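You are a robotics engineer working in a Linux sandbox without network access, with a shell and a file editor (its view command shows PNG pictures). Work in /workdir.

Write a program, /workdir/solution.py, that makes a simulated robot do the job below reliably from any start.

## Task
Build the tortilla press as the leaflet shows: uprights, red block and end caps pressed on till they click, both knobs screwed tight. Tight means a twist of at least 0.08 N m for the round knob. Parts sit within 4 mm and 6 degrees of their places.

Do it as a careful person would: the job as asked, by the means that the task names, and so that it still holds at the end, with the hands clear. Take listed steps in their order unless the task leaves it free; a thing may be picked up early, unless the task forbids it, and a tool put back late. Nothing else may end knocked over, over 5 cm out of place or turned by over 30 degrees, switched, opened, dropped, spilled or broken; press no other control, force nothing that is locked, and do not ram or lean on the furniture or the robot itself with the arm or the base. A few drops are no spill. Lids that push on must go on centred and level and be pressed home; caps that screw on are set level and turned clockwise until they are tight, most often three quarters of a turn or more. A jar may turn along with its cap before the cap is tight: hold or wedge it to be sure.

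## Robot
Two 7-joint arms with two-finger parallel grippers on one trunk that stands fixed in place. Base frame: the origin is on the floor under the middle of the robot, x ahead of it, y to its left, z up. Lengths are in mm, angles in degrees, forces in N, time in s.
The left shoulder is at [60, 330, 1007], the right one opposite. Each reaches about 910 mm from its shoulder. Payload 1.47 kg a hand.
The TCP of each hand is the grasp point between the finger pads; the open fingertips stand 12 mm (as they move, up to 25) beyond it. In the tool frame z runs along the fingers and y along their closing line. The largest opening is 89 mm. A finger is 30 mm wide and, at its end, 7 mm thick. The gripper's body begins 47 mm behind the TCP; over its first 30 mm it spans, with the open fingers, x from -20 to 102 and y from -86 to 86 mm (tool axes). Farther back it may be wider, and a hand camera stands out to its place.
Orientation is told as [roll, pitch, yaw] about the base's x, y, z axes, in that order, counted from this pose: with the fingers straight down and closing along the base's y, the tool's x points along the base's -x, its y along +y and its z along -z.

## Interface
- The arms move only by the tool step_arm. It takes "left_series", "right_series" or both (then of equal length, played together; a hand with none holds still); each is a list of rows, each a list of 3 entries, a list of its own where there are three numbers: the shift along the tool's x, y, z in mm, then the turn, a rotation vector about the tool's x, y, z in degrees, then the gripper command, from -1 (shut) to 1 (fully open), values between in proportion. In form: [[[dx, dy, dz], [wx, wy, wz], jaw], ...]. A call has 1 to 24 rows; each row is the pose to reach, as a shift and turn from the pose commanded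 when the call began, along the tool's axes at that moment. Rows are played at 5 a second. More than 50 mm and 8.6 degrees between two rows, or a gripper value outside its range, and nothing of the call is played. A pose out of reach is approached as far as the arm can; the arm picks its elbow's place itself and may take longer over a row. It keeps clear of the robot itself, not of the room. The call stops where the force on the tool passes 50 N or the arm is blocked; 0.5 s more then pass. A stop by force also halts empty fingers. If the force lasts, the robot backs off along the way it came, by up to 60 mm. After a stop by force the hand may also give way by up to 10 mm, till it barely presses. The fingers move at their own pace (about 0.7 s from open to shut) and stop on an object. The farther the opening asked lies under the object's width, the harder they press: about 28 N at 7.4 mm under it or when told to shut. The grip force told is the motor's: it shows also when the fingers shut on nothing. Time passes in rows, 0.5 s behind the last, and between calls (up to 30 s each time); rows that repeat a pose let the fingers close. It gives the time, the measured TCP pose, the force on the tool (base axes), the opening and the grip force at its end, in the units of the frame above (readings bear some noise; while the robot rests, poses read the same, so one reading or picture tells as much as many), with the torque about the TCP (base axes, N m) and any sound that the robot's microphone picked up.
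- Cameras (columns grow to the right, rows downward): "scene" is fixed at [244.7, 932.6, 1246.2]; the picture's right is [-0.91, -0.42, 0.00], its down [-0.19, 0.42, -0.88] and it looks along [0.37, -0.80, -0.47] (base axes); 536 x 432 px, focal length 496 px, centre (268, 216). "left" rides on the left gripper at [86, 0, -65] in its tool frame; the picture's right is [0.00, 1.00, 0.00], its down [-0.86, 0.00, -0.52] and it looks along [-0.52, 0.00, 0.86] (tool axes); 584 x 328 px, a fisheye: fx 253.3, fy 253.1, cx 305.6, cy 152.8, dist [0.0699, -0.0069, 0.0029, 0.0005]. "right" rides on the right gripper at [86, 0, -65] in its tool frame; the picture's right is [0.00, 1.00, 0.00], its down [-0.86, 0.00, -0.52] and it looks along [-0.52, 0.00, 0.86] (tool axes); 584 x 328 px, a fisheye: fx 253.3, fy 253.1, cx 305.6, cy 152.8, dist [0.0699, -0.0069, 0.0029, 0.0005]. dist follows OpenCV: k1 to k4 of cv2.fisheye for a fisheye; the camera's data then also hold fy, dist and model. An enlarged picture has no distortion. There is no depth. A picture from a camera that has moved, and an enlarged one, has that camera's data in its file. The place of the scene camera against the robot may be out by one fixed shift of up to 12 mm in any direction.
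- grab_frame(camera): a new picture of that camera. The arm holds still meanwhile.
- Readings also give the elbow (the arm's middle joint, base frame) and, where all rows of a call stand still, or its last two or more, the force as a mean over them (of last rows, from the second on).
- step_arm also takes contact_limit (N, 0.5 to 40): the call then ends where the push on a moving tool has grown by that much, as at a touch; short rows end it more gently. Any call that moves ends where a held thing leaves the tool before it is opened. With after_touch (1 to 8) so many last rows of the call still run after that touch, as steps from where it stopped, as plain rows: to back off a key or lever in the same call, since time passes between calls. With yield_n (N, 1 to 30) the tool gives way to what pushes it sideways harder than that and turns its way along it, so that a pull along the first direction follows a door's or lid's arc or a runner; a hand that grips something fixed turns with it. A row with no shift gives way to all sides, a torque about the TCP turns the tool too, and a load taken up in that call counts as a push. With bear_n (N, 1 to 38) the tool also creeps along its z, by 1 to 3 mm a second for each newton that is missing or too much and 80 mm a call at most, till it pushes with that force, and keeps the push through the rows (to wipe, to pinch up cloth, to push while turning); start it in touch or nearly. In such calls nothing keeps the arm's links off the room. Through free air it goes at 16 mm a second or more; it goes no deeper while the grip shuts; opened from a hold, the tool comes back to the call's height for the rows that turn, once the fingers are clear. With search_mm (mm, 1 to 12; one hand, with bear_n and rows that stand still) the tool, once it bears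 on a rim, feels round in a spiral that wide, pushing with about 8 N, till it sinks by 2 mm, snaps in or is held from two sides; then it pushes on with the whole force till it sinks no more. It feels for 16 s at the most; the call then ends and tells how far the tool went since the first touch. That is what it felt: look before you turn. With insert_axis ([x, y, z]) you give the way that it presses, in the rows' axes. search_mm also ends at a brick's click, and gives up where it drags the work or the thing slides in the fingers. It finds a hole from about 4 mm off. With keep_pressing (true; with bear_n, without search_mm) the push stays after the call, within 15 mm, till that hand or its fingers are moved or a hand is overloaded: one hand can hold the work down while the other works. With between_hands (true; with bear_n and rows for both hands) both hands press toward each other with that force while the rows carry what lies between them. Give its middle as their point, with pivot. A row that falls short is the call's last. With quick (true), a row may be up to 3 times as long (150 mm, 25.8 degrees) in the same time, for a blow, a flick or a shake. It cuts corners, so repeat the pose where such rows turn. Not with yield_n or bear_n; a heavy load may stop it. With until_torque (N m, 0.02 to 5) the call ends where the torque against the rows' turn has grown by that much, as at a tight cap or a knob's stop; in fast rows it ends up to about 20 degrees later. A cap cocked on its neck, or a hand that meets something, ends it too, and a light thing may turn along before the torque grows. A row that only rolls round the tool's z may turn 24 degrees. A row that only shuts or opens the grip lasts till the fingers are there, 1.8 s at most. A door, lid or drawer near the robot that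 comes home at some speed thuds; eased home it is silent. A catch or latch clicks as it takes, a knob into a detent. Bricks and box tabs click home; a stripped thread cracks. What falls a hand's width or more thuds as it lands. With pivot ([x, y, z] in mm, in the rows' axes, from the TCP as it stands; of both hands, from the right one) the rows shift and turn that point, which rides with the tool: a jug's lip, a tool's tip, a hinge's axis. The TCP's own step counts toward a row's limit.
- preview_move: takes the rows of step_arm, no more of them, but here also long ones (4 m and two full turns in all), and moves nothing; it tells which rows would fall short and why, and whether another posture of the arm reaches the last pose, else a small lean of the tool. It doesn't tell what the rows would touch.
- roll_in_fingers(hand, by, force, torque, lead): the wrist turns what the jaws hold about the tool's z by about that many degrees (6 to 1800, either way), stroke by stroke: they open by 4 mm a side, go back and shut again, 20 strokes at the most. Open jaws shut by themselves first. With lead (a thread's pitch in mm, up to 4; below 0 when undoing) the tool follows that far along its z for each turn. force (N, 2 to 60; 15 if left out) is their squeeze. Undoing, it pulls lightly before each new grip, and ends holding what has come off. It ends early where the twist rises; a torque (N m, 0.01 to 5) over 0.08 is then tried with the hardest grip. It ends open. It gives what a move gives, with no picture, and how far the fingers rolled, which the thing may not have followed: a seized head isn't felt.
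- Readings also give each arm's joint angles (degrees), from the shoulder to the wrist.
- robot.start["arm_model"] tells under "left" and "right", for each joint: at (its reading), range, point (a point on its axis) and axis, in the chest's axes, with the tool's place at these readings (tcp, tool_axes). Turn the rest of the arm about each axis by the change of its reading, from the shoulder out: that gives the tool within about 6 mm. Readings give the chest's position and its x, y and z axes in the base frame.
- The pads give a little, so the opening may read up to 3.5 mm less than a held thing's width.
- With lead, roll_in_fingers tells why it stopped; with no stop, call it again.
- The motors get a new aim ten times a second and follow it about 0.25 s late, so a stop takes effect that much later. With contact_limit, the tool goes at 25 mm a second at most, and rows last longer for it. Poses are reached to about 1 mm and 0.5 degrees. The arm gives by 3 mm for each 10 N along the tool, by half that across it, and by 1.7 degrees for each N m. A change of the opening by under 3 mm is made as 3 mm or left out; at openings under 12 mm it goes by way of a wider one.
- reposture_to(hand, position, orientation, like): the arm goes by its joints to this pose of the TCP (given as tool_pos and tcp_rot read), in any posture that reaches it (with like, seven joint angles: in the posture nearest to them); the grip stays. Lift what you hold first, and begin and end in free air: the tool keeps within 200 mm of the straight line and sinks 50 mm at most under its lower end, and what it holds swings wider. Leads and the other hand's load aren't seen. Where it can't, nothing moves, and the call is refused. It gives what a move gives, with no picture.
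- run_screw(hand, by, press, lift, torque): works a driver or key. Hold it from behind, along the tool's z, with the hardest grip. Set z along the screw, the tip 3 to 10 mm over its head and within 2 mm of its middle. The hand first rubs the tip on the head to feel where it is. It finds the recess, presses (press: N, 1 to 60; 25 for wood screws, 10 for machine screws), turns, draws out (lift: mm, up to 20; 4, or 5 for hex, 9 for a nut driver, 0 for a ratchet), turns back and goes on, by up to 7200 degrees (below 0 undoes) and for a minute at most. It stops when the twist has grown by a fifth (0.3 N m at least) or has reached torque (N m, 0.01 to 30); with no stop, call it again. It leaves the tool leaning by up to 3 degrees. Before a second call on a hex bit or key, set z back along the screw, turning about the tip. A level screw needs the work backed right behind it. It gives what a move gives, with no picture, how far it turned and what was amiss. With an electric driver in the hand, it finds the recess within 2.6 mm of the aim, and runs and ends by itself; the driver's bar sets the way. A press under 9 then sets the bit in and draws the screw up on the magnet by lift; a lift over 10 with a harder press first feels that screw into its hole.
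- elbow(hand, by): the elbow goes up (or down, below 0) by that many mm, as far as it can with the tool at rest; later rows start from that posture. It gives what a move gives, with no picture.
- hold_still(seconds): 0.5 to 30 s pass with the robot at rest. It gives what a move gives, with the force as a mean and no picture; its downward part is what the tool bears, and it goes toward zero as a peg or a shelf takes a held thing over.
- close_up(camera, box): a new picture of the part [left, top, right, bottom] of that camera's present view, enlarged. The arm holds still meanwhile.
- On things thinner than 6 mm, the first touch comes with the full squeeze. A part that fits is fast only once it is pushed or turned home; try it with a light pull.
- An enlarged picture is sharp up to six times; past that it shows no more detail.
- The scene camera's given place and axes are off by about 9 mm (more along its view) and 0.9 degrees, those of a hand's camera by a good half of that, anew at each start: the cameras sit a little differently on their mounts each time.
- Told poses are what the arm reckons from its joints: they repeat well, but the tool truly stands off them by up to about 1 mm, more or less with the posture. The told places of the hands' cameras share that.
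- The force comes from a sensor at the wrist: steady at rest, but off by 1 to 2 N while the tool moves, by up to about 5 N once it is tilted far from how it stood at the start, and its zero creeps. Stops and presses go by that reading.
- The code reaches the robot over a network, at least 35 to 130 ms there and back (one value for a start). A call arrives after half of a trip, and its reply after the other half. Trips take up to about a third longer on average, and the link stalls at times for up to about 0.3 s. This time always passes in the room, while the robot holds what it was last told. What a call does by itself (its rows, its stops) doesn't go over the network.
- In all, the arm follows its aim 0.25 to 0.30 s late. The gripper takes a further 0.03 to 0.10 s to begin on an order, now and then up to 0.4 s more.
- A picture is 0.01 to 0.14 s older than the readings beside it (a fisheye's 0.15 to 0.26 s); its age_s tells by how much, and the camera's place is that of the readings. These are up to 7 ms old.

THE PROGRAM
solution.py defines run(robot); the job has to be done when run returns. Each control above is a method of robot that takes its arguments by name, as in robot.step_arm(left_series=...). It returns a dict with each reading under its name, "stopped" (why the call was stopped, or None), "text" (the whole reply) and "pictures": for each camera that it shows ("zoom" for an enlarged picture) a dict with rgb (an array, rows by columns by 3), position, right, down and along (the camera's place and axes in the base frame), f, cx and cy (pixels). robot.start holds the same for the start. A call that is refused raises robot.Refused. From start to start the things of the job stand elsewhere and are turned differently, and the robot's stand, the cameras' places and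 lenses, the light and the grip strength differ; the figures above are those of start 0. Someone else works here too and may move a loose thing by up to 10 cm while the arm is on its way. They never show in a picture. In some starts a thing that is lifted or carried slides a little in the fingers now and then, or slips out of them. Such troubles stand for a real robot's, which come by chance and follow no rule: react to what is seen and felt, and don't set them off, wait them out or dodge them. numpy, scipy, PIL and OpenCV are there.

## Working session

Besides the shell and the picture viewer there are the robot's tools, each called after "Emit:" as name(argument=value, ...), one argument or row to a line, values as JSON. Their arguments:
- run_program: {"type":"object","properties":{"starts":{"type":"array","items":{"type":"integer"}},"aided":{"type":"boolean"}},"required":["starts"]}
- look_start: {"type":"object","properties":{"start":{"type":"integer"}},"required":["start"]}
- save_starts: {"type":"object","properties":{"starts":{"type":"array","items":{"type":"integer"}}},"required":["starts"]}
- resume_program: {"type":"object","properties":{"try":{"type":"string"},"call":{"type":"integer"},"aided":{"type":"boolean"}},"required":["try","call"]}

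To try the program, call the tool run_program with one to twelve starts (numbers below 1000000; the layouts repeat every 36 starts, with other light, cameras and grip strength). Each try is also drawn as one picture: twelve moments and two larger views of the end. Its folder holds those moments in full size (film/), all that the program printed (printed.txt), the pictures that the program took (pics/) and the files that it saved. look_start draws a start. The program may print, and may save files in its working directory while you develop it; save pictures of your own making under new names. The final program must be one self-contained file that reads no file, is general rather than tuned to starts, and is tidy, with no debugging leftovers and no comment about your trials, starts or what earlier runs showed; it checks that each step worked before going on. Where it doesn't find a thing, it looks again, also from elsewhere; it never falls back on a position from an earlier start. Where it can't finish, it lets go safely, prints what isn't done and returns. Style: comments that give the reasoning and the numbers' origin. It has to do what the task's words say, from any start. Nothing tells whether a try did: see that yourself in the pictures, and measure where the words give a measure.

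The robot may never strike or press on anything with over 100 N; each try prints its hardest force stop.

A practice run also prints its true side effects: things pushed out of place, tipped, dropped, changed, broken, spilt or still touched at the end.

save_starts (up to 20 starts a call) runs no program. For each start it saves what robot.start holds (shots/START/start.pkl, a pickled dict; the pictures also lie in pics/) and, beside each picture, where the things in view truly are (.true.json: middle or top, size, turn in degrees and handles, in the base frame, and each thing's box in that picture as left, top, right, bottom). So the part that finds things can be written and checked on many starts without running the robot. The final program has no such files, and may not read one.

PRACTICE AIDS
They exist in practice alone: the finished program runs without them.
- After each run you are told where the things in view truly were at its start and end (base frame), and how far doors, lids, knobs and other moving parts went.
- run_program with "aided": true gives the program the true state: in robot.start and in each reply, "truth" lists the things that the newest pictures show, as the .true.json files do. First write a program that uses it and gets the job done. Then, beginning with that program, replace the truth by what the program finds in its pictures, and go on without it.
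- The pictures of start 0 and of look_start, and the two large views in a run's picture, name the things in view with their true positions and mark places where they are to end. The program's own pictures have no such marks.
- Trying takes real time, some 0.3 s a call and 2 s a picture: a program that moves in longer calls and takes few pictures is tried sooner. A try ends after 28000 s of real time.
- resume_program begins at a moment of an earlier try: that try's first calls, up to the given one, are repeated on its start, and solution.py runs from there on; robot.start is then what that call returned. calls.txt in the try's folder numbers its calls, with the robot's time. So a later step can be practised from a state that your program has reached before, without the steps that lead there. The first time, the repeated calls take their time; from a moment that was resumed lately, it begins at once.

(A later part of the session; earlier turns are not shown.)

```bash
cd /workdir && cat src/d_vision.py src/e_arm.py
```

```text
# ----------------------------------------------------------------------------
# Pictures, and fitting a shape's edges to them
# ----------------------------------------------------------------------------
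class View:
    """An enlarged picture of a hand's camera: a plain pinhole picture."""

    def __init__(self, picture, arm):
        self.arm, self.opening = arm, arm.opening  # DEBUG
        self.arm, self.tool = arm, arm.pose
        self.hands = [(hand_shape(arm.opening), arm.pose), (hand_shape(arm.other.opening, True), arm.other.pose)]
        axes = np.array([picture["right"], picture["down"], picture["along"]], float).T
        self.camera = pose(picture["position"], Rotation.from_matrix(axes).as_matrix()) @ arm.mount_error
        self.told = self.camera @ inv(arm.mount_error)  # DEBUG
        self.focal, self.centre = picture["f"], vec(picture["cx"], picture["cy"]) - 0.5
        self.rgb = np.asarray(picture["rgb"])
        self.size = vec(*self.rgb.shape[1::-1])
        self.blurs = {}

    def project(self, points):
        q = apply(inv(self.camera), points)
        return q[..., :2] / np.maximum(q[..., 2:], 1) * self.focal + self.centre

    def shows(self, points, border=3, screens=()):
        """Which points are in the picture and behind neither a hand nor one of the screens."""
        uv, eye = self.project(points), self.camera[:3, 3]
        seen = ((uv > border) & (uv < self.size - 1 - border)).all(1)
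        seen[seen] = in_sight(points[seen], eye, self.hands, 1.5) & in_sight(points[seen], eye, screens)
        return seen

    def blurred(self, sigma):
        level = round(2 * np.log2(sigma))
        if level not in self.blurs:
            self.blurs = dict(list(self.blurs.items())[-2:])
            self.blurs[level] = cv2.GaussianBlur(self.rgb.astype(np.float32), (0, 0), 2 ** (level / 2))
        return self.blurs[level]

    def colours(self):
        """How well each pixel matches each of COLOURS, 0 to 255. The camera's cast is taken out with the
        white of the base's disc, and brightness is told against the wood in the picture. The hue, from
        red (0) to yellow (1), stays the same under the white sheen that glossy faces take on."""
        r, g, b = (self.blurred(1) / self.arm.white).transpose(2, 0, 1) + 1
        hue, vivid = (g - b) / np.maximum(r - b, 3), (r - b) / r
        wood = ramp(hue, 0.4, 0.47) * ramp(vivid, 0.12, 0.22)
        bright = r / (np.median(r[wood > 0.8]) if (wood > 0.8).mean() > 0.03 else 125)
        hole_width = 2 * int(0.04 * self.focal) + 1     # a 12 mm hole, from 150 mm or farther
        around = cv2.morphologyEx(r, cv2.MORPH_CLOSE, np.ones((hole_width, hole_width), np.uint8))
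        pale = ramp(vivid, 0.22, 0.12) * ramp(bright, 0.42, 0.6)
        maps = {"wood": wood * ramp(vivid, 0.56, 0.46) * ramp(bright, 0.6, 0.85),
                "yellow": ramp(hue, 0.54, 0.59) * ramp(vivid, 0.33, 0.42),
                "brown": ramp(hue, 0.47, 0.41) * ramp(bright, 0.95, 0.75) * ramp(vivid, 0.02, 0.12)
                         * np.maximum(ramp(hue, 0.12, 0.2), ramp(vivid, 0.5, 0.35)),
                "red": ramp(hue, 0.24, 0.16) * ramp(vivid, 0.25, 0.42) * ramp(bright, 0.3, 0.5),
                "black": ramp(vivid, 0.25, 0.14) * ramp(bright, 0.6, 0.42),
                "pale": pale, "steel": ramp(vivid, 0.26, 0.14),
                "hole": ramp(r / around, 0.8, 0.55), "gaudy": ramp(vivid, 0.6, 0.68), "tinted": wood}
        return (255 * np.dstack([maps[name] for name in COLOURS])).astype(np.uint8)


def in_sight(points, eye, screens, grow=-0.3):
    """Which points have none of the screens, each a shape and its pose, between them and the eye."""
    seen = np.ones(len(points), bool)
    for shape, T in screens:
        back = inv(T)
        seen[seen] = ~shape.hides(apply(back, points[seen]), apply(back, eye), grow)
    return seen


def ramp(x, nought, one):
    return np.clip((x - nought) / (one - nought), 0, 1)


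def sample(image, uv):
    uv = np.clip(uv, -1e4, 1e4).astype(np.float32)
    return cv2.remap(image, uv[..., 0], uv[..., 1], cv2.INTER_LINEAR, borderMode=cv2.BORDER_REPLICATE)


def contrast(slope):
    """The strength of a relative change of colour. Shadows change only the brightness, so hue counts more."""
    bright = slope.mean(-1, keepdims=True)
    return np.sqrt(bright[..., 0] ** 2 + 4 * ((slope - bright) ** 2).sum(-1))


class Body:
    """A rigid group of (shape, place) that is to be fitted. Its pose T may be off by spread: three lengths
    and three angles, along and about the given axes. screens: what may stand before it."""

    def __init__(self, members, T, spread, screens=(), axes=AXES):
        self.members, self.start, self.T, self.screens = members, T, T, list(screens)
        both = block_diag(axes, axes)
        self.prior = both @ np.diag(1 / np.square(spread)) @ both.T
        self.score = 0.0    # the share of its visible edges that were found, 0 to 1

    def edges(self, eye):
        """What an eye sees of its edges, in its own frame: points, directions, weights, kinds and second normals."""
        placed, columns = [(shape, self.T @ place) for shape, place in self.members], []
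        for k, (shape, place) in enumerate(self.members):
            points, along, weight, kind, inward = shape.edges(apply(inv(placed[k][1]), eye))
            seen = in_sight(apply(placed[k][1], points), eye, self.screens + placed[:k] + placed[k + 1:])
            R = place[:3, :3].T
            columns.append([c[seen] for c in (apply(place, points), along @ R, weight, kind, inward @ R)])
        return [np.concatenate(c) for c in zip(*columns)]

    def doubt(self, eye, hand, origin, radius):
        """The covariance of its pose at the origin that a picture of the edges round there would leave.
        Faults of the shapes do not average out, so a picture is taken as 12 readings of 0.3 mm."""
        points, along, weight = self.edges(eye)[:3]
        points, along = apply(self.T, points), along @ self.T[:3, :3].T
        weight = weight * (np.linalg.norm(np.cross(points - origin, unit(eye - origin)), axis=1) < radius)
        weight *= in_sight(points, eye, [hand], 1.5)
        across = unit(np.cross(along, eye - points))
        J = np.c_[across, np.radians(np.cross(points - origin, across))]
        return np.linalg.inv(J.T @ (J * weight[:, None]) * 12 / max(weight.sum(), 40) / 0.3 ** 2 + np.eye(6) / 100)


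class Crossings:
    """What a picture shows across each visible edge sample of a body, within span mm."""

    def __init__(self, view, body, span):
        self.view, self.body, T = view, body, body.T
        columns = body.edges(view.camera[:3, 3])
        seen = view.shows(apply(T, columns[0]), 4)
        self.points, along, self.weight, kind, inward = (c[seen] for c in columns)
        if not len(self.points):
            return
        self.scale = view.focal / max(np.median(apply(inv(view.camera) @ T, self.points)[:, 2]), 60)
        step = max(1.0, span * self.scale / 9)
        count = min(9, np.ceil(span * self.scale) + 2)
        self.steps = step * np.arange(-count, count + 1)
        self.uv = view.project(apply(T, self.points))
        tangent = unit(view.project(apply(T, self.points + along)) - self.uv)
        self.normal = np.c_[-tangent[:, 1], tangent[:, 0]]
        image = view.blurred(max(0.8, 0.6 * step))
        across = np.r_[self.steps[0] - step, self.steps, self.steps[-1] + step]
        line = self.uv[:, None] + across[None, :, None] * self.normal[:, None]
        colours = np.mean([sample(image, line + k * tangent[:, None]) for k in (-3, -1.5, 0, 1.5, 3)], 0)
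        slope = (colours[:, 2:] - colours[:, :-2]) / (colours[:, 2:] + colours[:, :-2] + 40)
        strength = contrast(slope)
        # A shiny rod has bright streaks of its own, so only its change from grey to wood counts.
        strength[kind == METAL] = 1.5 * np.abs(slope[..., 0] - slope[..., 2])[kind == METAL]
        darker = np.sign(((view.project(apply(T, self.points + unit(inward))) - self.uv) * self.normal).sum(1))
        strength[(kind == HOLE)[:, None] & (slope.mean(-1) * darker[:, None] > 0)] *= 0.2
        before, after = np.roll(strength, 1, 1), np.roll(strength, -1, 1)
        is_peak = (strength >= before) & (strength > after)
        is_peak[:, [0, -1]] = False
        self.peaks = self.steps + step * np.clip(0.5 * (before - after) / np.minimum(before + after - 2 * strength, -1e-9), -1, 1)
        # Grain and noise give about 0.01, the faintest true edges 0.02, dark parts 0.1 and more.
        self.merit = is_peak * strength ** 2 / (strength ** 2 + 0.025 ** 2) * (0.6 + 0.4 * strength / strength.max(1, keepdims=True).clip(1e-6))

    def match(self, spread):
        """For each sample, the way in mm to the best edge within about spread mm, and that edge's merit."""
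        now = ((self.view.project(apply(self.body.T, self.points)) - self.uv) * self.normal).sum(1)
        ways = (self.peaks - now[:, None]) / self.scale
        merit = self.merit * np.exp(-0.5 * (ways / max(spread, 1 / self.scale)) ** 2)
        rows, best = np.arange(len(now)), merit.argmax(1)
        return ways[rows, best], merit[rows, best]

    def slopes(self):
        """How each sample moves across its edge with a nudge of the body, and with one of the camera."""
        camera, T = self.view.camera, self.body.T
        world = apply(T, self.points)
        q = apply(inv(camera), world)
        g = np.c_[self.normal, -(self.normal * q[:, :2]).sum(1) / q[:, 2]] * self.view.focal / self.scale / q[:, 2:]
        outer = g @ camera[:3, :3].T
        return np.c_[outer, np.radians(np.cross(world - T[:3, 3], outer))], -np.c_[g, np.radians(np.cross(q, g))]


def fit_all(bodies, views, spans, shaky=(), shake=()):
    """Moves the bodies till their edges lie on those in the views, looking within ever smaller spans.
    shaky: lists of views whose camera is off its told pose by the same, up to about shake; it is moved too.
    Returns those moves, in the cameras' axes."""
    priors = [body.prior for body in bodies] + [np.diag(1 / np.square(shake)) for _ in shaky]
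    moves = [np.eye(4) for _ in shaky]
    for span in spans:
        sets = [Crossings(view, body, span) for body in bodies for view in views]
        sets = [c for c in sets if len(c.points) > 5]
        for share in (0.6, 0.45, 0.3, 0.3):
            H = block_diag(*priors)
            b = -H @ np.ravel([difference(body.T, body.start) for body in bodies] + [difference(T, np.eye(4)) for T in moves])
            for c in sets:
                way, merit = c.match(share * span)
                # Errors of neighbouring samples go together: a picture is worth about 40 readings of 0.25 mm.
                w = c.weight * merit / (1 + (way / (0.3 * span)) ** 2) * min(1, 40 / c.weight.sum()) / 0.25 ** 2
                by_body, by_camera = c.slopes()
                J = np.hstack([by_body * (c.body is body) for body in bodies] + [by_camera * (c.view in group) for group in shaky])
                H, b = H + J.T @ (J * w[:, None]), b + J.T @ (w * way)
            steps = np.linalg.solve(H, b).reshape(-1, 6)
            for body, step in zip(bodies, steps):
                body.T = nudged(body.T, step)
            for k, step in enumerate(steps[len(bodies):]):
                moves[k] = moves[k] @ nudged(np.eye(4), step)
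                for view in shaky[k]:
                    view.camera = view.camera @ nudged(np.eye(4), step)
    for body in bodies:
        own = [c for c in sets if c.body is body]
        body.score = sum(c.weight @ c.match(0.5 * spans[-1])[1] for c in own) / max(sum(c.weight.sum() for c in own), 1)
    return moves


def fit(members, T, views, spread, spans=(6, 3, 1.5), screens=()):
    """Fits one body. Returns its score and its pose."""
    body = Body(members, T, spread, screens)
    fit_all([body], views, spans)
    return body.score, body.T


def best_of(results):
    return max(results, key=lambda result: result[0])


def alone(shape):
    return [(shape, np.eye(4))]


# ----------------------------------------------------------------------------
# The arms
# ----------------------------------------------------------------------------
DOWN = np.diag([-1.0, 1.0, -1.0])   # the tool's axes at roll, pitch and yaw 0
UPPER_ARM, FOREARM = 297.7, 351.2   # these four lengths are those of robot.start["arm_model"]
WRIST_BACK, WRIST_ASIDE = 247.0, 76.0
WRIST_RADIUS = 52.0


class Trouble(Exception):
    """A step did not work out."""


def hand_rotation(twist, swing=(0, 0, 0)):
    """The fingers down and turned by twist about the vertical, then swung by a level rotation vector."""
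    return turn(swing, 1) @ turn(Z, twist) @ DOWN


def twist_and_swing(R):
    swing = aligning(-Z, R[:, 2])
    return heading(swing.T @ R @ DOWN @ X), rotvec(swing)


class Arm:
    def __init__(self, link, side):
        self.link, self.side = link, side
        self.sign = 1 if side == "left" else -1
        start = link.robot.start
        self.model, self.chest = start["arm_model"][side], pose(start["chest position"], np.array(start["chest axes"]).T)
        self.shoulder = apply(self.chest, self.model["point"][0])
        self.lens = {key: start["pictures"][side][key] for key in ("f", "fy", "cx", "cy", "dist")}
        self.picture_size = start["pictures"][side]["rgb"].shape[1::-1]
        self.mount_error = np.eye(4)
        self.white = np.float32([1.07, 1.02, 0.91])     # warm daylight, until the disc has been seen
        self.asked_opening = FULL_OPENING
        self.held, self.in_hand, self.width = None, None, 0.0   # a Thing, its pose in the tool frame, the opening
        self.busy = False

    def reading(self, name):
        return np.array(self.link.last[f"{self.side}_{name}"], float)

    @property
    def pose(self):
        R = Rotation.from_euler("xyz", self.reading("tcp_rot"), degrees=True).as_matrix()
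        return pose(self.reading("tool_pos"), R @ DOWN)

    @property
    def opening(self):
        return float(self.reading("opening"))

    @property
    def force(self):
        return self.reading("contact_force")

    @property
    def roll(self):
        return -self.sign * self.reading("joint angles")[6]

    @property
    def other(self):
        return self.link.arms[self.sign > 0]

    def balls(self):
        """Hand and forearm, roughly, for the other hand to keep clear of: x, y, z and radius."""
        hand = np.array([(0, 0, 8, 24), (0, 0, -20, 34), (0, 30, -55, 38), (0, -30, -55, 38), (0, 0, -110, 60),
                         (0, 0, -170, 48), (0, 0, -220, 48), (0, 0, -270, 48), (90, 0, -72, 24), (55, 0, -100, 20)], float)
        wrist = apply(self.links(self.reading("joint angles"))[5], self.model["point"][5])
        forearm = np.c_[np.linspace(wrist, self.reading("elbow"), 7), np.full(7, WRIST_RADIUS)]
        return np.r_[np.c_[apply(self.pose, hand[:, :3]), hand[:, 3]], forearm]

    def posture(self, tools):
        """For a stack of tool poses: the share of the arm's length needed, the last joint's angle
        (about the tool's z, 0 with the camera away from the shoulder) and the wrist's place."""
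        z, hub = tools[..., :3, 2], tools[..., :3, 3] - WRIST_BACK * tools[..., :3, 2]
        out = hub - self.shoulder
        ahead = unit(np.cross(z, np.cross(Z, out)))
        wrist = hub - WRIST_ASIDE * ahead
        stretch = np.linalg.norm(wrist - self.shoulder, axis=-1) / (UPPER_ARM + FOREARM)
        x = tools[..., :3, 0]
        return stretch, np.degrees(np.arctan2((np.cross(ahead, x) * z).sum(-1), (ahead * x).sum(-1))), wrist

    def links(self, angles):
        """How each link stands at these joint angles, against the model."""
        model = self.model
        turns = turn(unit(np.array(model["axis"])), (angles - model["at"])[:, None])
        joints = [pose(point - R @ point, R) for point, R in zip(np.array(model["point"]), turns)]
        return list(itertools.accumulate(joints, np.matmul, initial=self.chest))

    def tool_at(self, angles):
        """The tool's pose at these joint angles, to about 6 mm."""
        return self.links(angles)[-1] @ pose(self.model["tcp"], np.array(self.model["tool_axes"]).T)

    def angles_for(self, T):
        """Joint angles that reach T with the elbow up and all joints well inside their ranges, or None."""
        low, high = np.array(self.model["range"]).T
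        easy = vec(-self.sign * heading(T[:3, 3] - self.shoulder), 10, 0, 100, 0, 70, 0)
        weights = 1 / vec(600, 900, 400, 3000, 1000, 1500, 3000)

        def misfit(angles):
            tight = np.maximum(np.maximum(low + 25 - angles, angles - high + 25), 0)
            return np.r_[difference(self.tool_at(angles), T) * (0.1, 0.1, 0.1, 0.5, 0.5, 0.5), (angles - easy) * weights, tight / 60]

        fits = [least_squares(misfit, easy + (0, 0, 0, 0, 0, bend, roll), bounds=(low + 3, high - 3), max_nfev=40)
                for bend in (0, -90) for roll in (-120, 0, 120)]
        best = min(fits, key=lambda result: result.cost)
        return best.x if np.abs(best.fun[:6]).max() < 0.5 else None

    def within_reach(self, T):
        """T, drawn level toward the shoulder if it needs over 95 % of the arm's length."""
        while self.posture(T)[0] > 0.95:
            T = shifted(T, 4 * unit((self.shoulder - self.posture(T)[2]) * (1, 1, 0.3)))
        return T

    def rows(self, poses):
        local = [inv(self.pose) @ T for T in poses]
        jaw = float(np.clip(2 * self.asked_opening / FULL_OPENING - 1, -1, 1))
        return [[T[:3, 3].tolist(), rotvec(T[:3, :3]).tolist(), jaw] for T in local]

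    def follow(self, poses, **options):
        """Plays poses, one a row, and tells why the arm stopped short, if it did."""
        for k in range(0, len(poses), 22):
            chunk = list(poses[k:k + 22])
            # The arm ends a little off its aim; a row more keeps the first step of a call legal.
            chunk = line_poses(self.pose, chunk[0], 49, 8.4) + chunk[1:]
            if len(chunk) > 24:
                return "it fell short"
            stopped = self.link.call("step_arm", **{self.side + "_series": self.rows(chunk)}, **options)["stopped"]
            self.check_hold()
            if stopped:
                return stopped
        return None

    def move(self, T, step=45, **options):
        return self.follow(line_poses(self.pose, T, step), **options)

    def shift(self, offset, step=45, **options):
        return self.move(shifted(self.pose, offset), step, **options)

    def stay(self, count=1, **options):
        return self.link.call("step_arm", **{self.side + "_series": self.rows([self.pose] * count)}, **options)

    def grip(self, opening):
        self.asked_opening = opening
        self.stay()

    def check_hold(self):
        """Held parts are 18 mm wide at least, and the fingers shut as soon as one is gone."""
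        if self.held and self.opening < self.width - 4:
            thing, self.held = self.held, None
            thing.sure = False
            raise Trouble(f"the {thing.shape.name} slipped out of the fingers")

    def reaches(self, poses):
        """Whether the arm, from its present posture, can follow these poses."""
        kept = [poses[k] for k in np.unique(np.linspace(0, len(poses) - 1, 24).round().astype(int))]
        return "fall short" not in self.link.call("preview_move", **{self.side + "_series": self.rows(kept)})["text"]

    @property
    def contorted(self):
        """The arm picks its elbow's place as it goes, and in time winds its first and third joints against each other."""
        angles = np.abs(self.reading("joint angles"))
        return angles[0] > 125 or angles[2] > 100 or angles[4] > 135 or self.reading("elbow")[2] < self.shoulder[2]

    def reposture(self, T, angles):
        """Goes to T by the joints, in the posture nearest to the angles; tells whether there was a way."""
        orientation = Rotation.from_matrix(T[:3, :3] @ DOWN).as_euler("xyz", degrees=True).tolist()
        try:
            self.link.call("reposture_to", hand=self.side, position=T[:3, 3].tolist(), orientation=orientation, like=angles.tolist())
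        except self.link.robot.Refused:
            log("reposture refused", pp(T), angles)  # DEBUG
            return False
        self.check_hold()
        return True

    def look(self, point, radius):
        """An enlarged picture of so many mm around a point."""
        if self.link.moved:     # a picture is up to 0.26 s old, and the arm settles for some tenths more
            self.link.call("hold_still", seconds=0.5)
        q = apply(inv(self.pose @ CAMERA_MOUNT @ self.mount_error), point)
        x, y = q[:2] / max(q[2], 30)
        half = float(np.clip(radius * np.linalg.norm(q) / max(q[2], 30) ** 2, 0.2, 0.9))
        # The picture comes square, as wide as the box, so a flat box can reach past the fisheye's top.
        lens = self.lens
        K = np.array([[lens["f"], 0, lens["cx"]], [0, lens["fy"], lens["cy"]], [0, 0, 1]])
        ends = cv2.fisheye.distortPoints(np.array([[[x - half, y], [x + half, y]]]), K, vec(*lens["dist"]))[0]
        width, height = self.picture_size
        left = int(np.clip(ends[0, 0], 0, width - 60))
        right = int(np.clip(ends[1, 0], left + 60, width))
        row = int(np.clip(ends[:, 1].mean(), 8, height - 8))
        reply = self.link.call("close_up", camera=self.side, box=[left, row - 8, right, row + 8])
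        return View(reply["pictures"]["zoom"], self)


def line_poses(A, B, step, degrees=8.0):
    """Even steps from A to B, without A."""
    way = difference(B, A)
    count = int(max(1, np.ceil(np.linalg.norm(way[:3]) / step), np.ceil(np.linalg.norm(way[3:]) / degrees)))
    return [nudged(A, way * k / count) for k in range(1, count + 1)]


class Link:
    """Makes the calls and keeps the newest readings."""

    def __init__(self, robot):
        self.robot, self.last, self.moved = robot, robot.start, False
        self.clicks = 0
        self.arms = [Arm(self, "left"), Arm(self, "right")]

    def call(self, name, **arguments):
        reply = getattr(self.robot, name)(**arguments)
        if "left_tool_pos" in reply:
            self.last = reply
            for arm in self.arms:
                if arm.held:
                    arm.held.T = arm.pose @ arm.in_hand
        if name != "preview_move":
            self.moved = name not in ("hold_still", "close_up")
        self.clicks += any(line.startswith("heard") and "snap" in line for line in reply["text"].splitlines())
        trace_call(self, name, arguments, reply)  # DEBUG
        return reply
```

```bash
cd /workdir && cat src/f_bench.py src/g_plan.py
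```

```text
# ----------------------------------------------------------------------------
# The bench: what lies where, and how much room it leaves
# ----------------------------------------------------------------------------
FAR = 60.0      # room beyond this many mm is of no interest
FLAT_THINGS = (PLATE_BOARD, LEVER_BOARD, CLUTTER)
MARGIN = 12.0   # kept round the bulky parts of the hand, which are modelled roughly


class Thing:
    def __init__(self, shape, T):
        self.shape, self.T = shape, T
        self.seat = None    # its pose in the press frame, once it is mounted
        self.sure = False   # whether it has been seen from near by to lie so

    @property
    def middle(self):
        return apply(self.T, self.shape.middle)


class Bench:
    def __init__(self):
        self.things, self.table = [], 0.0
        self.phantoms = []      # shapes and places that a near look did not bear out

    def every(self, *shapes):
        return [thing for thing in self.things if thing.shape in shapes]

    def loose(self, shape):
        return [thing for thing in self.every(shape) if thing.seat is None]

    @property
    def mounted(self):
        return [thing for thing in self.things if thing.seat is not None]

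    @property
    def frame(self):
        """The base and the uprights in it: they stand rigidly together, while the other parts have play."""
        return [thing for thing in self.mounted if thing.shape in (BASE, CHEEK, POST)]

    @property
    def press(self):
        """The press frame."""
        return self.every(BASE)[0].T

    @press.setter
    def press(self, T):
        for thing in self.mounted:
            thing.T = T @ thing.seat

    def screens(self, skip, near):
        """The things that may hide something near a point from a camera above."""
        return [(thing.shape, thing.T) for thing in self.things if thing not in skip and thing.shape not in FLAT_THINGS
                and np.linalg.norm(thing.middle - near) < thing.shape.radius + 190]

    def room(self, points, skip=(), table=True):
        """How far each point is from the nearest thing."""
        flat = points.reshape(-1, 3)
        room = flat[:, 2] - self.table if table else np.full(len(flat), 2 * FAR)
        for thing in self.things:
            if thing not in skip:
                corners = apply(thing.T, thing.shape.corners)
                near = np.flatnonzero(((flat > corners.min(0) - 2 * FAR) & (flat < corners.max(0) + 2 * FAR)).all(1))
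                room[near] = np.minimum(room[near], thing.shape.distance(apply(inv(thing.T), flat[near])))
        return room.reshape(points.shape[:-1])

    def hand_room(self, arm, tools, opening, skip=(), now=False):
        """The least room round the hand and its wrist, for a stack of tool poses.
        The other hand counts if it is at work, or if the move is to be made now."""
        balls = hand_balls(opening)
        points = np.concatenate([apply_each(tools, balls[:, :3]), arm.posture(tools)[2][:, None]], 1)
        radii = np.r_[balls[:, 3] + MARGIN * balls[:, 4], WRIST_RADIUS + MARGIN]
        room = self.room(points, skip) - radii
        if now or arm.other.busy:
            for ball in arm.other.balls():
                room = np.minimum(room, np.linalg.norm(points - ball[:3], axis=-1) - ball[3] - radii)
        return np.minimum(room.min(1), FAR)

    def path_room(self, arm, poses):
        """The least room round the hand and what it holds, along a path."""
        tools, skip = np.array(poses), [arm.held]
        room = self.hand_room(arm, tools, max(arm.opening, arm.asked_opening), skip, now=True).min()
        if arm.held:
            outline = apply(arm.in_hand, np.r_[arm.held.shape.corners, arm.held.shape.samples[::3, :3]])
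            room = min(room, self.room(apply_each(tools, outline), skip).min())
        return room


def ways(bench, arm, T):
    """Free paths to T: near by, straight there; else up, across and down, as low as leaves 25 mm of room,
    with the hand twisting the short way round or the long one."""
    start = arm.pose
    distance, turning = gap(T, start)
    straight = line_poses(start, T, 15, 5)
    ends = min(bench.path_room(arm, [start]), bench.path_room(arm, [T]))
    if distance < 160 and turning < 30 and bench.path_room(arm, straight) > min(ends - 1, 20):
        yield line_poses(start, T, 45)
    (twist, swing), (last_twist, last_swing) = twist_and_swing(start[:3, :3]), twist_and_swing(T[:3, :3])
    short = wrap(last_twist - twist)
    # A far move stays 130 mm up, over things that may have been moved or missed.
    lowest = max(start[2, 3], T[2, 3], bench.table + 130 * (distance > 200))
    for by in sorted((short, short - 360 * np.sign(short)), key=lambda by: (abs(arm.roll - by) > 190, abs(by))):
        count = int(max(distance / 40, np.hypot(by, np.linalg.norm(last_swing - swing)) / 7.5) + 1)
        level = [pose(start[:3, 3] + s * (T - start)[:3, 3], hand_rotation(twist + s * by, swing + s * (last_swing - swing)))
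                 for s in np.linspace(0, 1, count + 1)]
        for height in lowest + np.arange(0, 330, 30):
            across = [arm.within_reach(shifted(P, (height - P[2, 3]) * Z)) for P in level]
            if bench.path_room(arm, across) > 25:
                yield line_poses(start, across[0], 45)[:-1] + across + line_poses(across[-1], T, 45)
                break


def unwind(bench, arm, T):
    """Takes the arm by its joints to an easy posture over T. The tool may then sink by 50 mm and stray sideways,
    so this is done well above everything; and in steps, if it would stray too far."""
    def raised(P):
        return arm.within_reach(shifted(P, max(bench.table + 240 - P[2, 3], 0) * Z))

    log("unwind", arm.side, arm.reading("joint angles"), bool(arm.held))  # DEBUG
    easy = arm.angles_for(T)
    if easy is None:
        raise Trouble(f"the {arm.side} arm has no posture for its place")
    arm.move(raised(arm.pose))
    first = arm.reading("joint angles")
    if not arm.reposture(raised(T), easy):
        for angles in np.linspace(first, easy, int(np.abs(easy - first).max() / 45) + 2)[1:]:
            if bench.path_room(arm, [raised(arm.tool_at(angles))]) > 40:
                arm.reposture(raised(arm.tool_at(angles)), angles)


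def travel(bench, arm, T, then=None):
    """Takes the tool to T, in a posture that also lets it go on to a further pose, with some turn to spare."""
    further = [] if then is None else [then @ pose(rotation=turn(Z, spare)) for spare in (0, 5, -5)]
    for unwound in (False, True):
        if unwound:
            unwind(bench, arm, T)
        elif arm.contorted and not arm.held and gap(T, arm.pose)[0] > 160:
            continue
        for poses in ways(bench, arm, T):
            if arm.reaches(poses + further):
                stopped = arm.follow(poses)
                if stopped:
                    raise Trouble(f"the {arm.side} hand was stopped on its way: {stopped}")
                if max(gap(arm.pose, T)) < 6 and not (further and arm.contorted and not arm.held and not unwound):
                    return
                log("travel: short", gap(arm.pose, T), arm.reading("joint angles"))  # DEBUG
                break
    raise Trouble(f"the {arm.side} hand finds no way to its place")


def park(bench, arm):
    """Takes a hand out to its own side, clear of the other arm's work."""
    place = vec(360, arm.sign * 470, bench.table + 290)
    if np.linalg.norm(arm.pose[:3, 3] - place) > 30:
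        options = np.array([pose(place, hand_rotation(twist)) for twist in range(0, 360, 10)])
        travel(bench, arm, options[np.argmin(np.abs(arm.posture(options)[1] - np.clip(arm.roll, -110, 110)))])


# ----------------------------------------------------------------------------
# Choosing a grasp, and a place to lay a part down where one grasp will not do
# ----------------------------------------------------------------------------
LEAN_LIMIT = 62     # beyond this the wrist comes down to the table
REGRASP_COST = 5    # all costs are about 1 for what is a little awkward
APPROACH = 36.0     # the fingers come and go along their length over this distance


class Grasps:
    """All ways to hold a shape, as tool poses in its frame; [k, t] is way k on its twin t."""

    def __init__(self, shape):
        tools, self.widths, costs, contacts = [], [], [], []
        for axis, width, points in shape.holds:
            tip = tip_reach(width)
            pad = np.array([(x, width / 2 - 1.2, tip - z) for x in np.arange(-13.5, 14, 3) for z in np.arange(1.5, 39, 3)])
            balls = hand_balls(width + 8)
            for point, a, past, side in itertools.product(points, range(0, 360, 15), (-6, -3, 0, 3, 6.5, 12, 18), (1, -1)):
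                z = turn(axis, a) @ np.roll(axis, 1)
                G = pose(point + (past - tip) * z, np.array([np.cross(side * axis, z), side * axis, z]).T)
                touching = apply(G, pad[shape.distance(apply(G, pad)) < 0] * (1, 0, 1))
                area = 9 * len(touching)
                if area < 80 or (shape.distance(apply(G, balls[:, :3])) - balls[:, 3] - 4 * balls[:, 4]).min() < 3:
                    continue
                contact = touching.mean(0)
                # Two pads of 28 N at a friction of 0.5 hold 28 N mm for each mm that the contact spreads.
                spread = np.linalg.norm(touching - contact, axis=1).mean()
                strain = 0.01 * shape.grams * (np.linalg.norm(contact - shape.middle) + 5) / (28 * spread)
                tools.append(G), self.widths.append(width), contacts.append(apply(inv(G), contact))
                costs.append(250 / area + 4 * strain)
        self.tools = np.array(shape.twins)[None] @ np.array(tools)[:, None]
        self.widths, self.costs, self.contacts = np.array(self.widths), np.array(costs), np.array(contacts)


grasps_of = functools.cache(Grasps)


def lean(tools):
    return np.degrees(np.arccos(np.clip(-tools[..., 2, 2], -1, 1)))


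def arm_cost(arm, tools, lean_limit=LEAN_LIMIT):
    """Grows as the hand leans, the arm nears its full length or folds up, and the last joint nears its stop."""
    stretch, roll, wrist = arm.posture(tools)
    cost = (lean(tools) / 45) ** 2 + (np.maximum(stretch - 0.86, 0) / 0.06) ** 2 + (np.maximum(0.5 - stretch, 0) / 0.1) ** 2
    cost += (np.maximum(np.abs(roll) - 120, 0) / 40) ** 2
    cost += (np.maximum(-arm.sign * wrist[..., 1] - 0.5 * (wrist[..., 0] - 250), 0) / 80) ** 2     # across the trunk
    cost += (np.maximum(290 - np.hypot(wrist[..., 0], 0.7 * wrist[..., 1]), 0) / 25) ** 2           # close before it
    if arm.other.busy:  # seen from above, the two arms have to stay apart from the shoulders to the hands
        def outline(arm, tools):
            hub = tools[..., :2, 3] - WRIST_BACK * tools[..., :2, 2]
            return hub[..., None, :] + np.linspace(0, 0.7, 6)[:, None] * (arm.shoulder[:2] - hub)[..., None, :]

        apart = np.linalg.norm(outline(arm, tools)[..., None, :] - outline(arm.other, arm.other.pose), axis=-1).min((-1, -2))
        cost += (np.maximum(210 - apart, 0) / 20) ** 2
    return np.where((lean(tools) > lean_limit) | (stretch > 0.965) | (stretch < 0.36), np.inf, cost)


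def hand_cost(bench, arm, tools, widths, play, thing, lean_limit=LEAN_LIMIT, way_in=None):
    """The cost of each tool pose with the fingers open by play round the thing, and of getting there
    along the fingers. The thing itself is left out; with way_in, the shut hand also comes that way."""
    cost = arm_cost(arm, tools, lean_limit)
    if way_in is not None:
        cost = np.maximum(cost, arm_cost(arm, pose(-way_in) @ tools, lean_limit))
    for width in np.unique(widths):
        room = np.full(len(tools), FAR)
        moves = [(width, 0 * Z, 0), (width + play, 0 * Z, 0), (width + play, 0 * Z, APPROACH / 2), (width + play, 0 * Z, APPROACH)]
        for opening, offset, back in moves + ([] if way_in is None else [(width, -way_in, 0)]):
            left = np.flatnonzero((widths == width) & np.isfinite(cost) & (room > 1.5))
            if len(left):
                there = pose(offset) @ tools[left] @ pose((0, 0, -back))
                room[left] = np.minimum(room[left], bench.hand_room(arm, there, opening, [thing]))
        cost += np.where(widths != width, 0, np.where(room > 1.5, 2.5 / np.maximum(room, 1), np.inf))
    return cost


class Goal:
    """A pose for a part, the way in which it gets there, how far the hand may lean there,
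    and the point of the part that the hand's camera should see meanwhile."""

    def __init__(self, T, way_in=-20 * Z, lean_limit=LEAN_LIMIT, watch=None):
        self.T, self.way_in, self.lean_limit, self.watch = T, way_in, lean_limit, watch

    def costs(self, bench, arm, thing, tools, widths):
        """For tool poses in the part's frame, with a last axis for its twins."""
        stack, widths = (self.T @ tools).reshape(-1, 4, 4), np.repeat(widths, tools.shape[-3])
        cost = hand_cost(bench, arm, stack, widths, RELEASE_PLAY, thing, self.lean_limit, self.way_in)
        if self.watch is not None:
            sight = np.einsum("nji,nj->ni", stack[:, :3, :3], apply(self.T, self.watch) - stack[:, :3, 3]) - CAMERA_MOUNT[:3, 3]
            off_axis = np.abs(np.degrees(np.arctan2(-sight[:, 0], sight[:, 2])) - 32)     # it sees from -5 to 68 degrees
            cost += np.minimum((np.maximum(off_axis - 32, 0) / 5) ** 2, 4)
        return cost.reshape(tools.shape[:-2])


RELEASE_PLAY = 9


def resting(shape, up, yaw, spot):
    """The pose of a shape that lies on a spot with its direction up pointing upward."""
    R = turn(Z, yaw) @ aligning(up, Z)
    return pose(np.r_[spot[:2] - (R @ shape.middle)[:2], spot[2] - (shape.corners @ R.T)[:, 2].min()], R)


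def free_spot(bench, thing):
    """The roomiest flat place for a part, on the base's disc, a board or the table between them."""
    spots = [bench.press[:3, 3]]
    for board in bench.every(PLATE_BOARD, LEVER_BOARD):
        inset = min(thing.shape.radius, 70) + 5
        spots += [apply(board.T, (x, y, 0)) for x in np.linspace(inset - 165, 165 - inset, 9)
                  for y in np.linspace(inset - 120, 120 - inset, 7)]
    spots = np.array(spots)
    flats = bench.every(PLATE_BOARD, LEVER_BOARD, BASE)
    room = bench.room(spots + 15 * Z, flats + [thing], table=False) - thing.shape.radius
    for board in flats:
        for low, high in board.shape.boxes[1:]:
            room = np.minimum(room, np.linalg.norm(spots - apply(board.T, (low + high) / 2), axis=1) - 25 - thing.shape.radius)
    # Both the part's own side and a point 540 mm ahead, where a hand can lean every way, are near.
    handy = vec(540, np.clip(thing.middle[1], -330, 330), 0)
    return spots[np.argmax(np.minimum(room, 60) - 0.15 * np.linalg.norm((spots - handy)[:, :2], axis=1))]


def stopovers(bench, thing):
    spot = free_spot(bench, thing)
    return [Goal(resting(thing.shape, up, yaw, spot)) for up in thing.shape.rests
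            for yaw in (range(0, 360, 30) if abs(up[2]) < 1 or len(thing.shape.twins) < 24 else [0])]


def pick_options(bench, arm, thing, skew):
    """For each way to hold the thing: the cost of taking it so, the tool pose and the opening to come with.
    skew turns the hand out of true, about the vertical and about the level line along the pads;
    the shutting fingers then turn the part, which lets the arm reach a part that lies across, far away."""
    grasps = grasps_of(thing.shape)
    count, twins = grasps.tools.shape[:2]
    tools, widths = (thing.T @ grasps.tools).reshape(-1, 4, 4), np.repeat(grasps.widths, twins)
    plays = [(16, 0), (9, 1.5)]
    if any(skew):
        contacts = np.einsum("nij,nj->ni", tools[:, :3, :3], np.repeat(grasps.contacts, twins, 0)) + tools[:, :3, 3]
        R = turn(Z, skew[0]) @ turn(unit(np.cross(Z, tools[:, :3, 1])), skew[1])
        tools[:, :3, 3] = contacts + np.einsum("nij,nj->ni", R, tools[:, :3, 3] - contacts)
        tools[:, :3, :3] = R @ tools[:, :3, :3]
        plays = [(14 + 0.75 * abs(skew[0]) + 0.3 * abs(skew[1]), 2 + 0.1 * abs(skew[0]) + 0.2 * abs(skew[1]))]
    costs = np.array([hand_cost(bench, arm, tools, widths, play, thing) + extra for play, extra in plays])
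    best = costs.min(0).reshape(count, twins).argmin(1) + twins * np.arange(count)
    openings = widths + np.array(plays)[costs.argmin(0), 0]
    return costs.min(0)[best] + grasps.costs, tools[best], openings[best], grasps.tools.reshape(-1, 4, 4)[best]


class Plan:
    def __init__(self, cost, arm, thing, tool, opening, grasp, width, goal):
        self.cost, self.arm, self.thing, self.opening, self.width, self.goal = cost, arm, thing, opening, width, goal
        self.tool = inv(thing.T) @ tool     # where the tool goes, in the part's frame
        self.in_hand = inv(grasp)           # where the part then is, in the tool frame


def plan_move(bench, arms, things, goal, shun=(), stops=True):
    """The cheapest first move of one of the things toward the goal, with up to two stopovers; or None.
    shun: tool poses that have failed."""
    grasps = grasps_of(things[0].shape)
    picks = functools.cache(functools.partial(pick_options, bench))

    def place_costs(place, thing):
        return np.array([place.costs(bench, arm, thing, grasps.tools, grasps.widths).min(1) for arm in arms])

    def cheapest(things, targets, skews):
        plans = []
        for thing, (a, arm), skew in itertools.product(things, enumerate(arms), skews):
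            cost, tools, openings, holds = picks(arm, thing, skew)
            for failed in shun:     # a trace over 2.9 is a turn of under 18 degrees
                cost = cost + 6 * (np.einsum("nij,ij->n", tools[:, :3, :3], failed[:3, :3]) > 2.9)
            for place, costs, rest in targets:
                k = np.argmin(cost + costs[a])
                plans.append(Plan(cost[k] + costs[a, k] + rest, arm, thing, tools[k], openings[k], holds[k], grasps.widths[k], place))
        return min(plans, key=lambda plan: plan.cost)

    direct = (goal, place_costs(goal, None), 0)
    plan = cheapest(things, [direct], [(0, 0)])
    if plan.cost > REGRASP_COST + 4 and stops:
        thing = min(things, key=lambda thing: (min(picks(arm, thing, (0, 0))[0].min() for arm in arms), thing.middle[0]))
        places = stopovers(bench, thing)
        costs = np.array([place_costs(place, thing) for place in places])
        rest = (costs + direct[1] + grasps.costs).min((1, 2)) + REGRASP_COST
        hops = np.array([(costs + c + grasps.costs).min((1, 2)) for c in costs]) + REGRASP_COST
        targets = [direct, *zip(places, costs, np.minimum(rest, (hops + rest).min(1)))]
        plan = min(plan, cheapest([thing], targets, [(0, 0)]), key=lambda plan: plan.cost)
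        if not np.isfinite(plan.cost) or arm_cost(plan.arm, plan.thing.T @ plan.tool) > 4:
            skews = list(itertools.product((0, -12, 12, -24, 24), (0, -10, 10)))
            plan = min(plan, cheapest([thing], targets, skews), key=lambda plan: plan.cost)
    return plan if np.isfinite(plan.cost) else None
```

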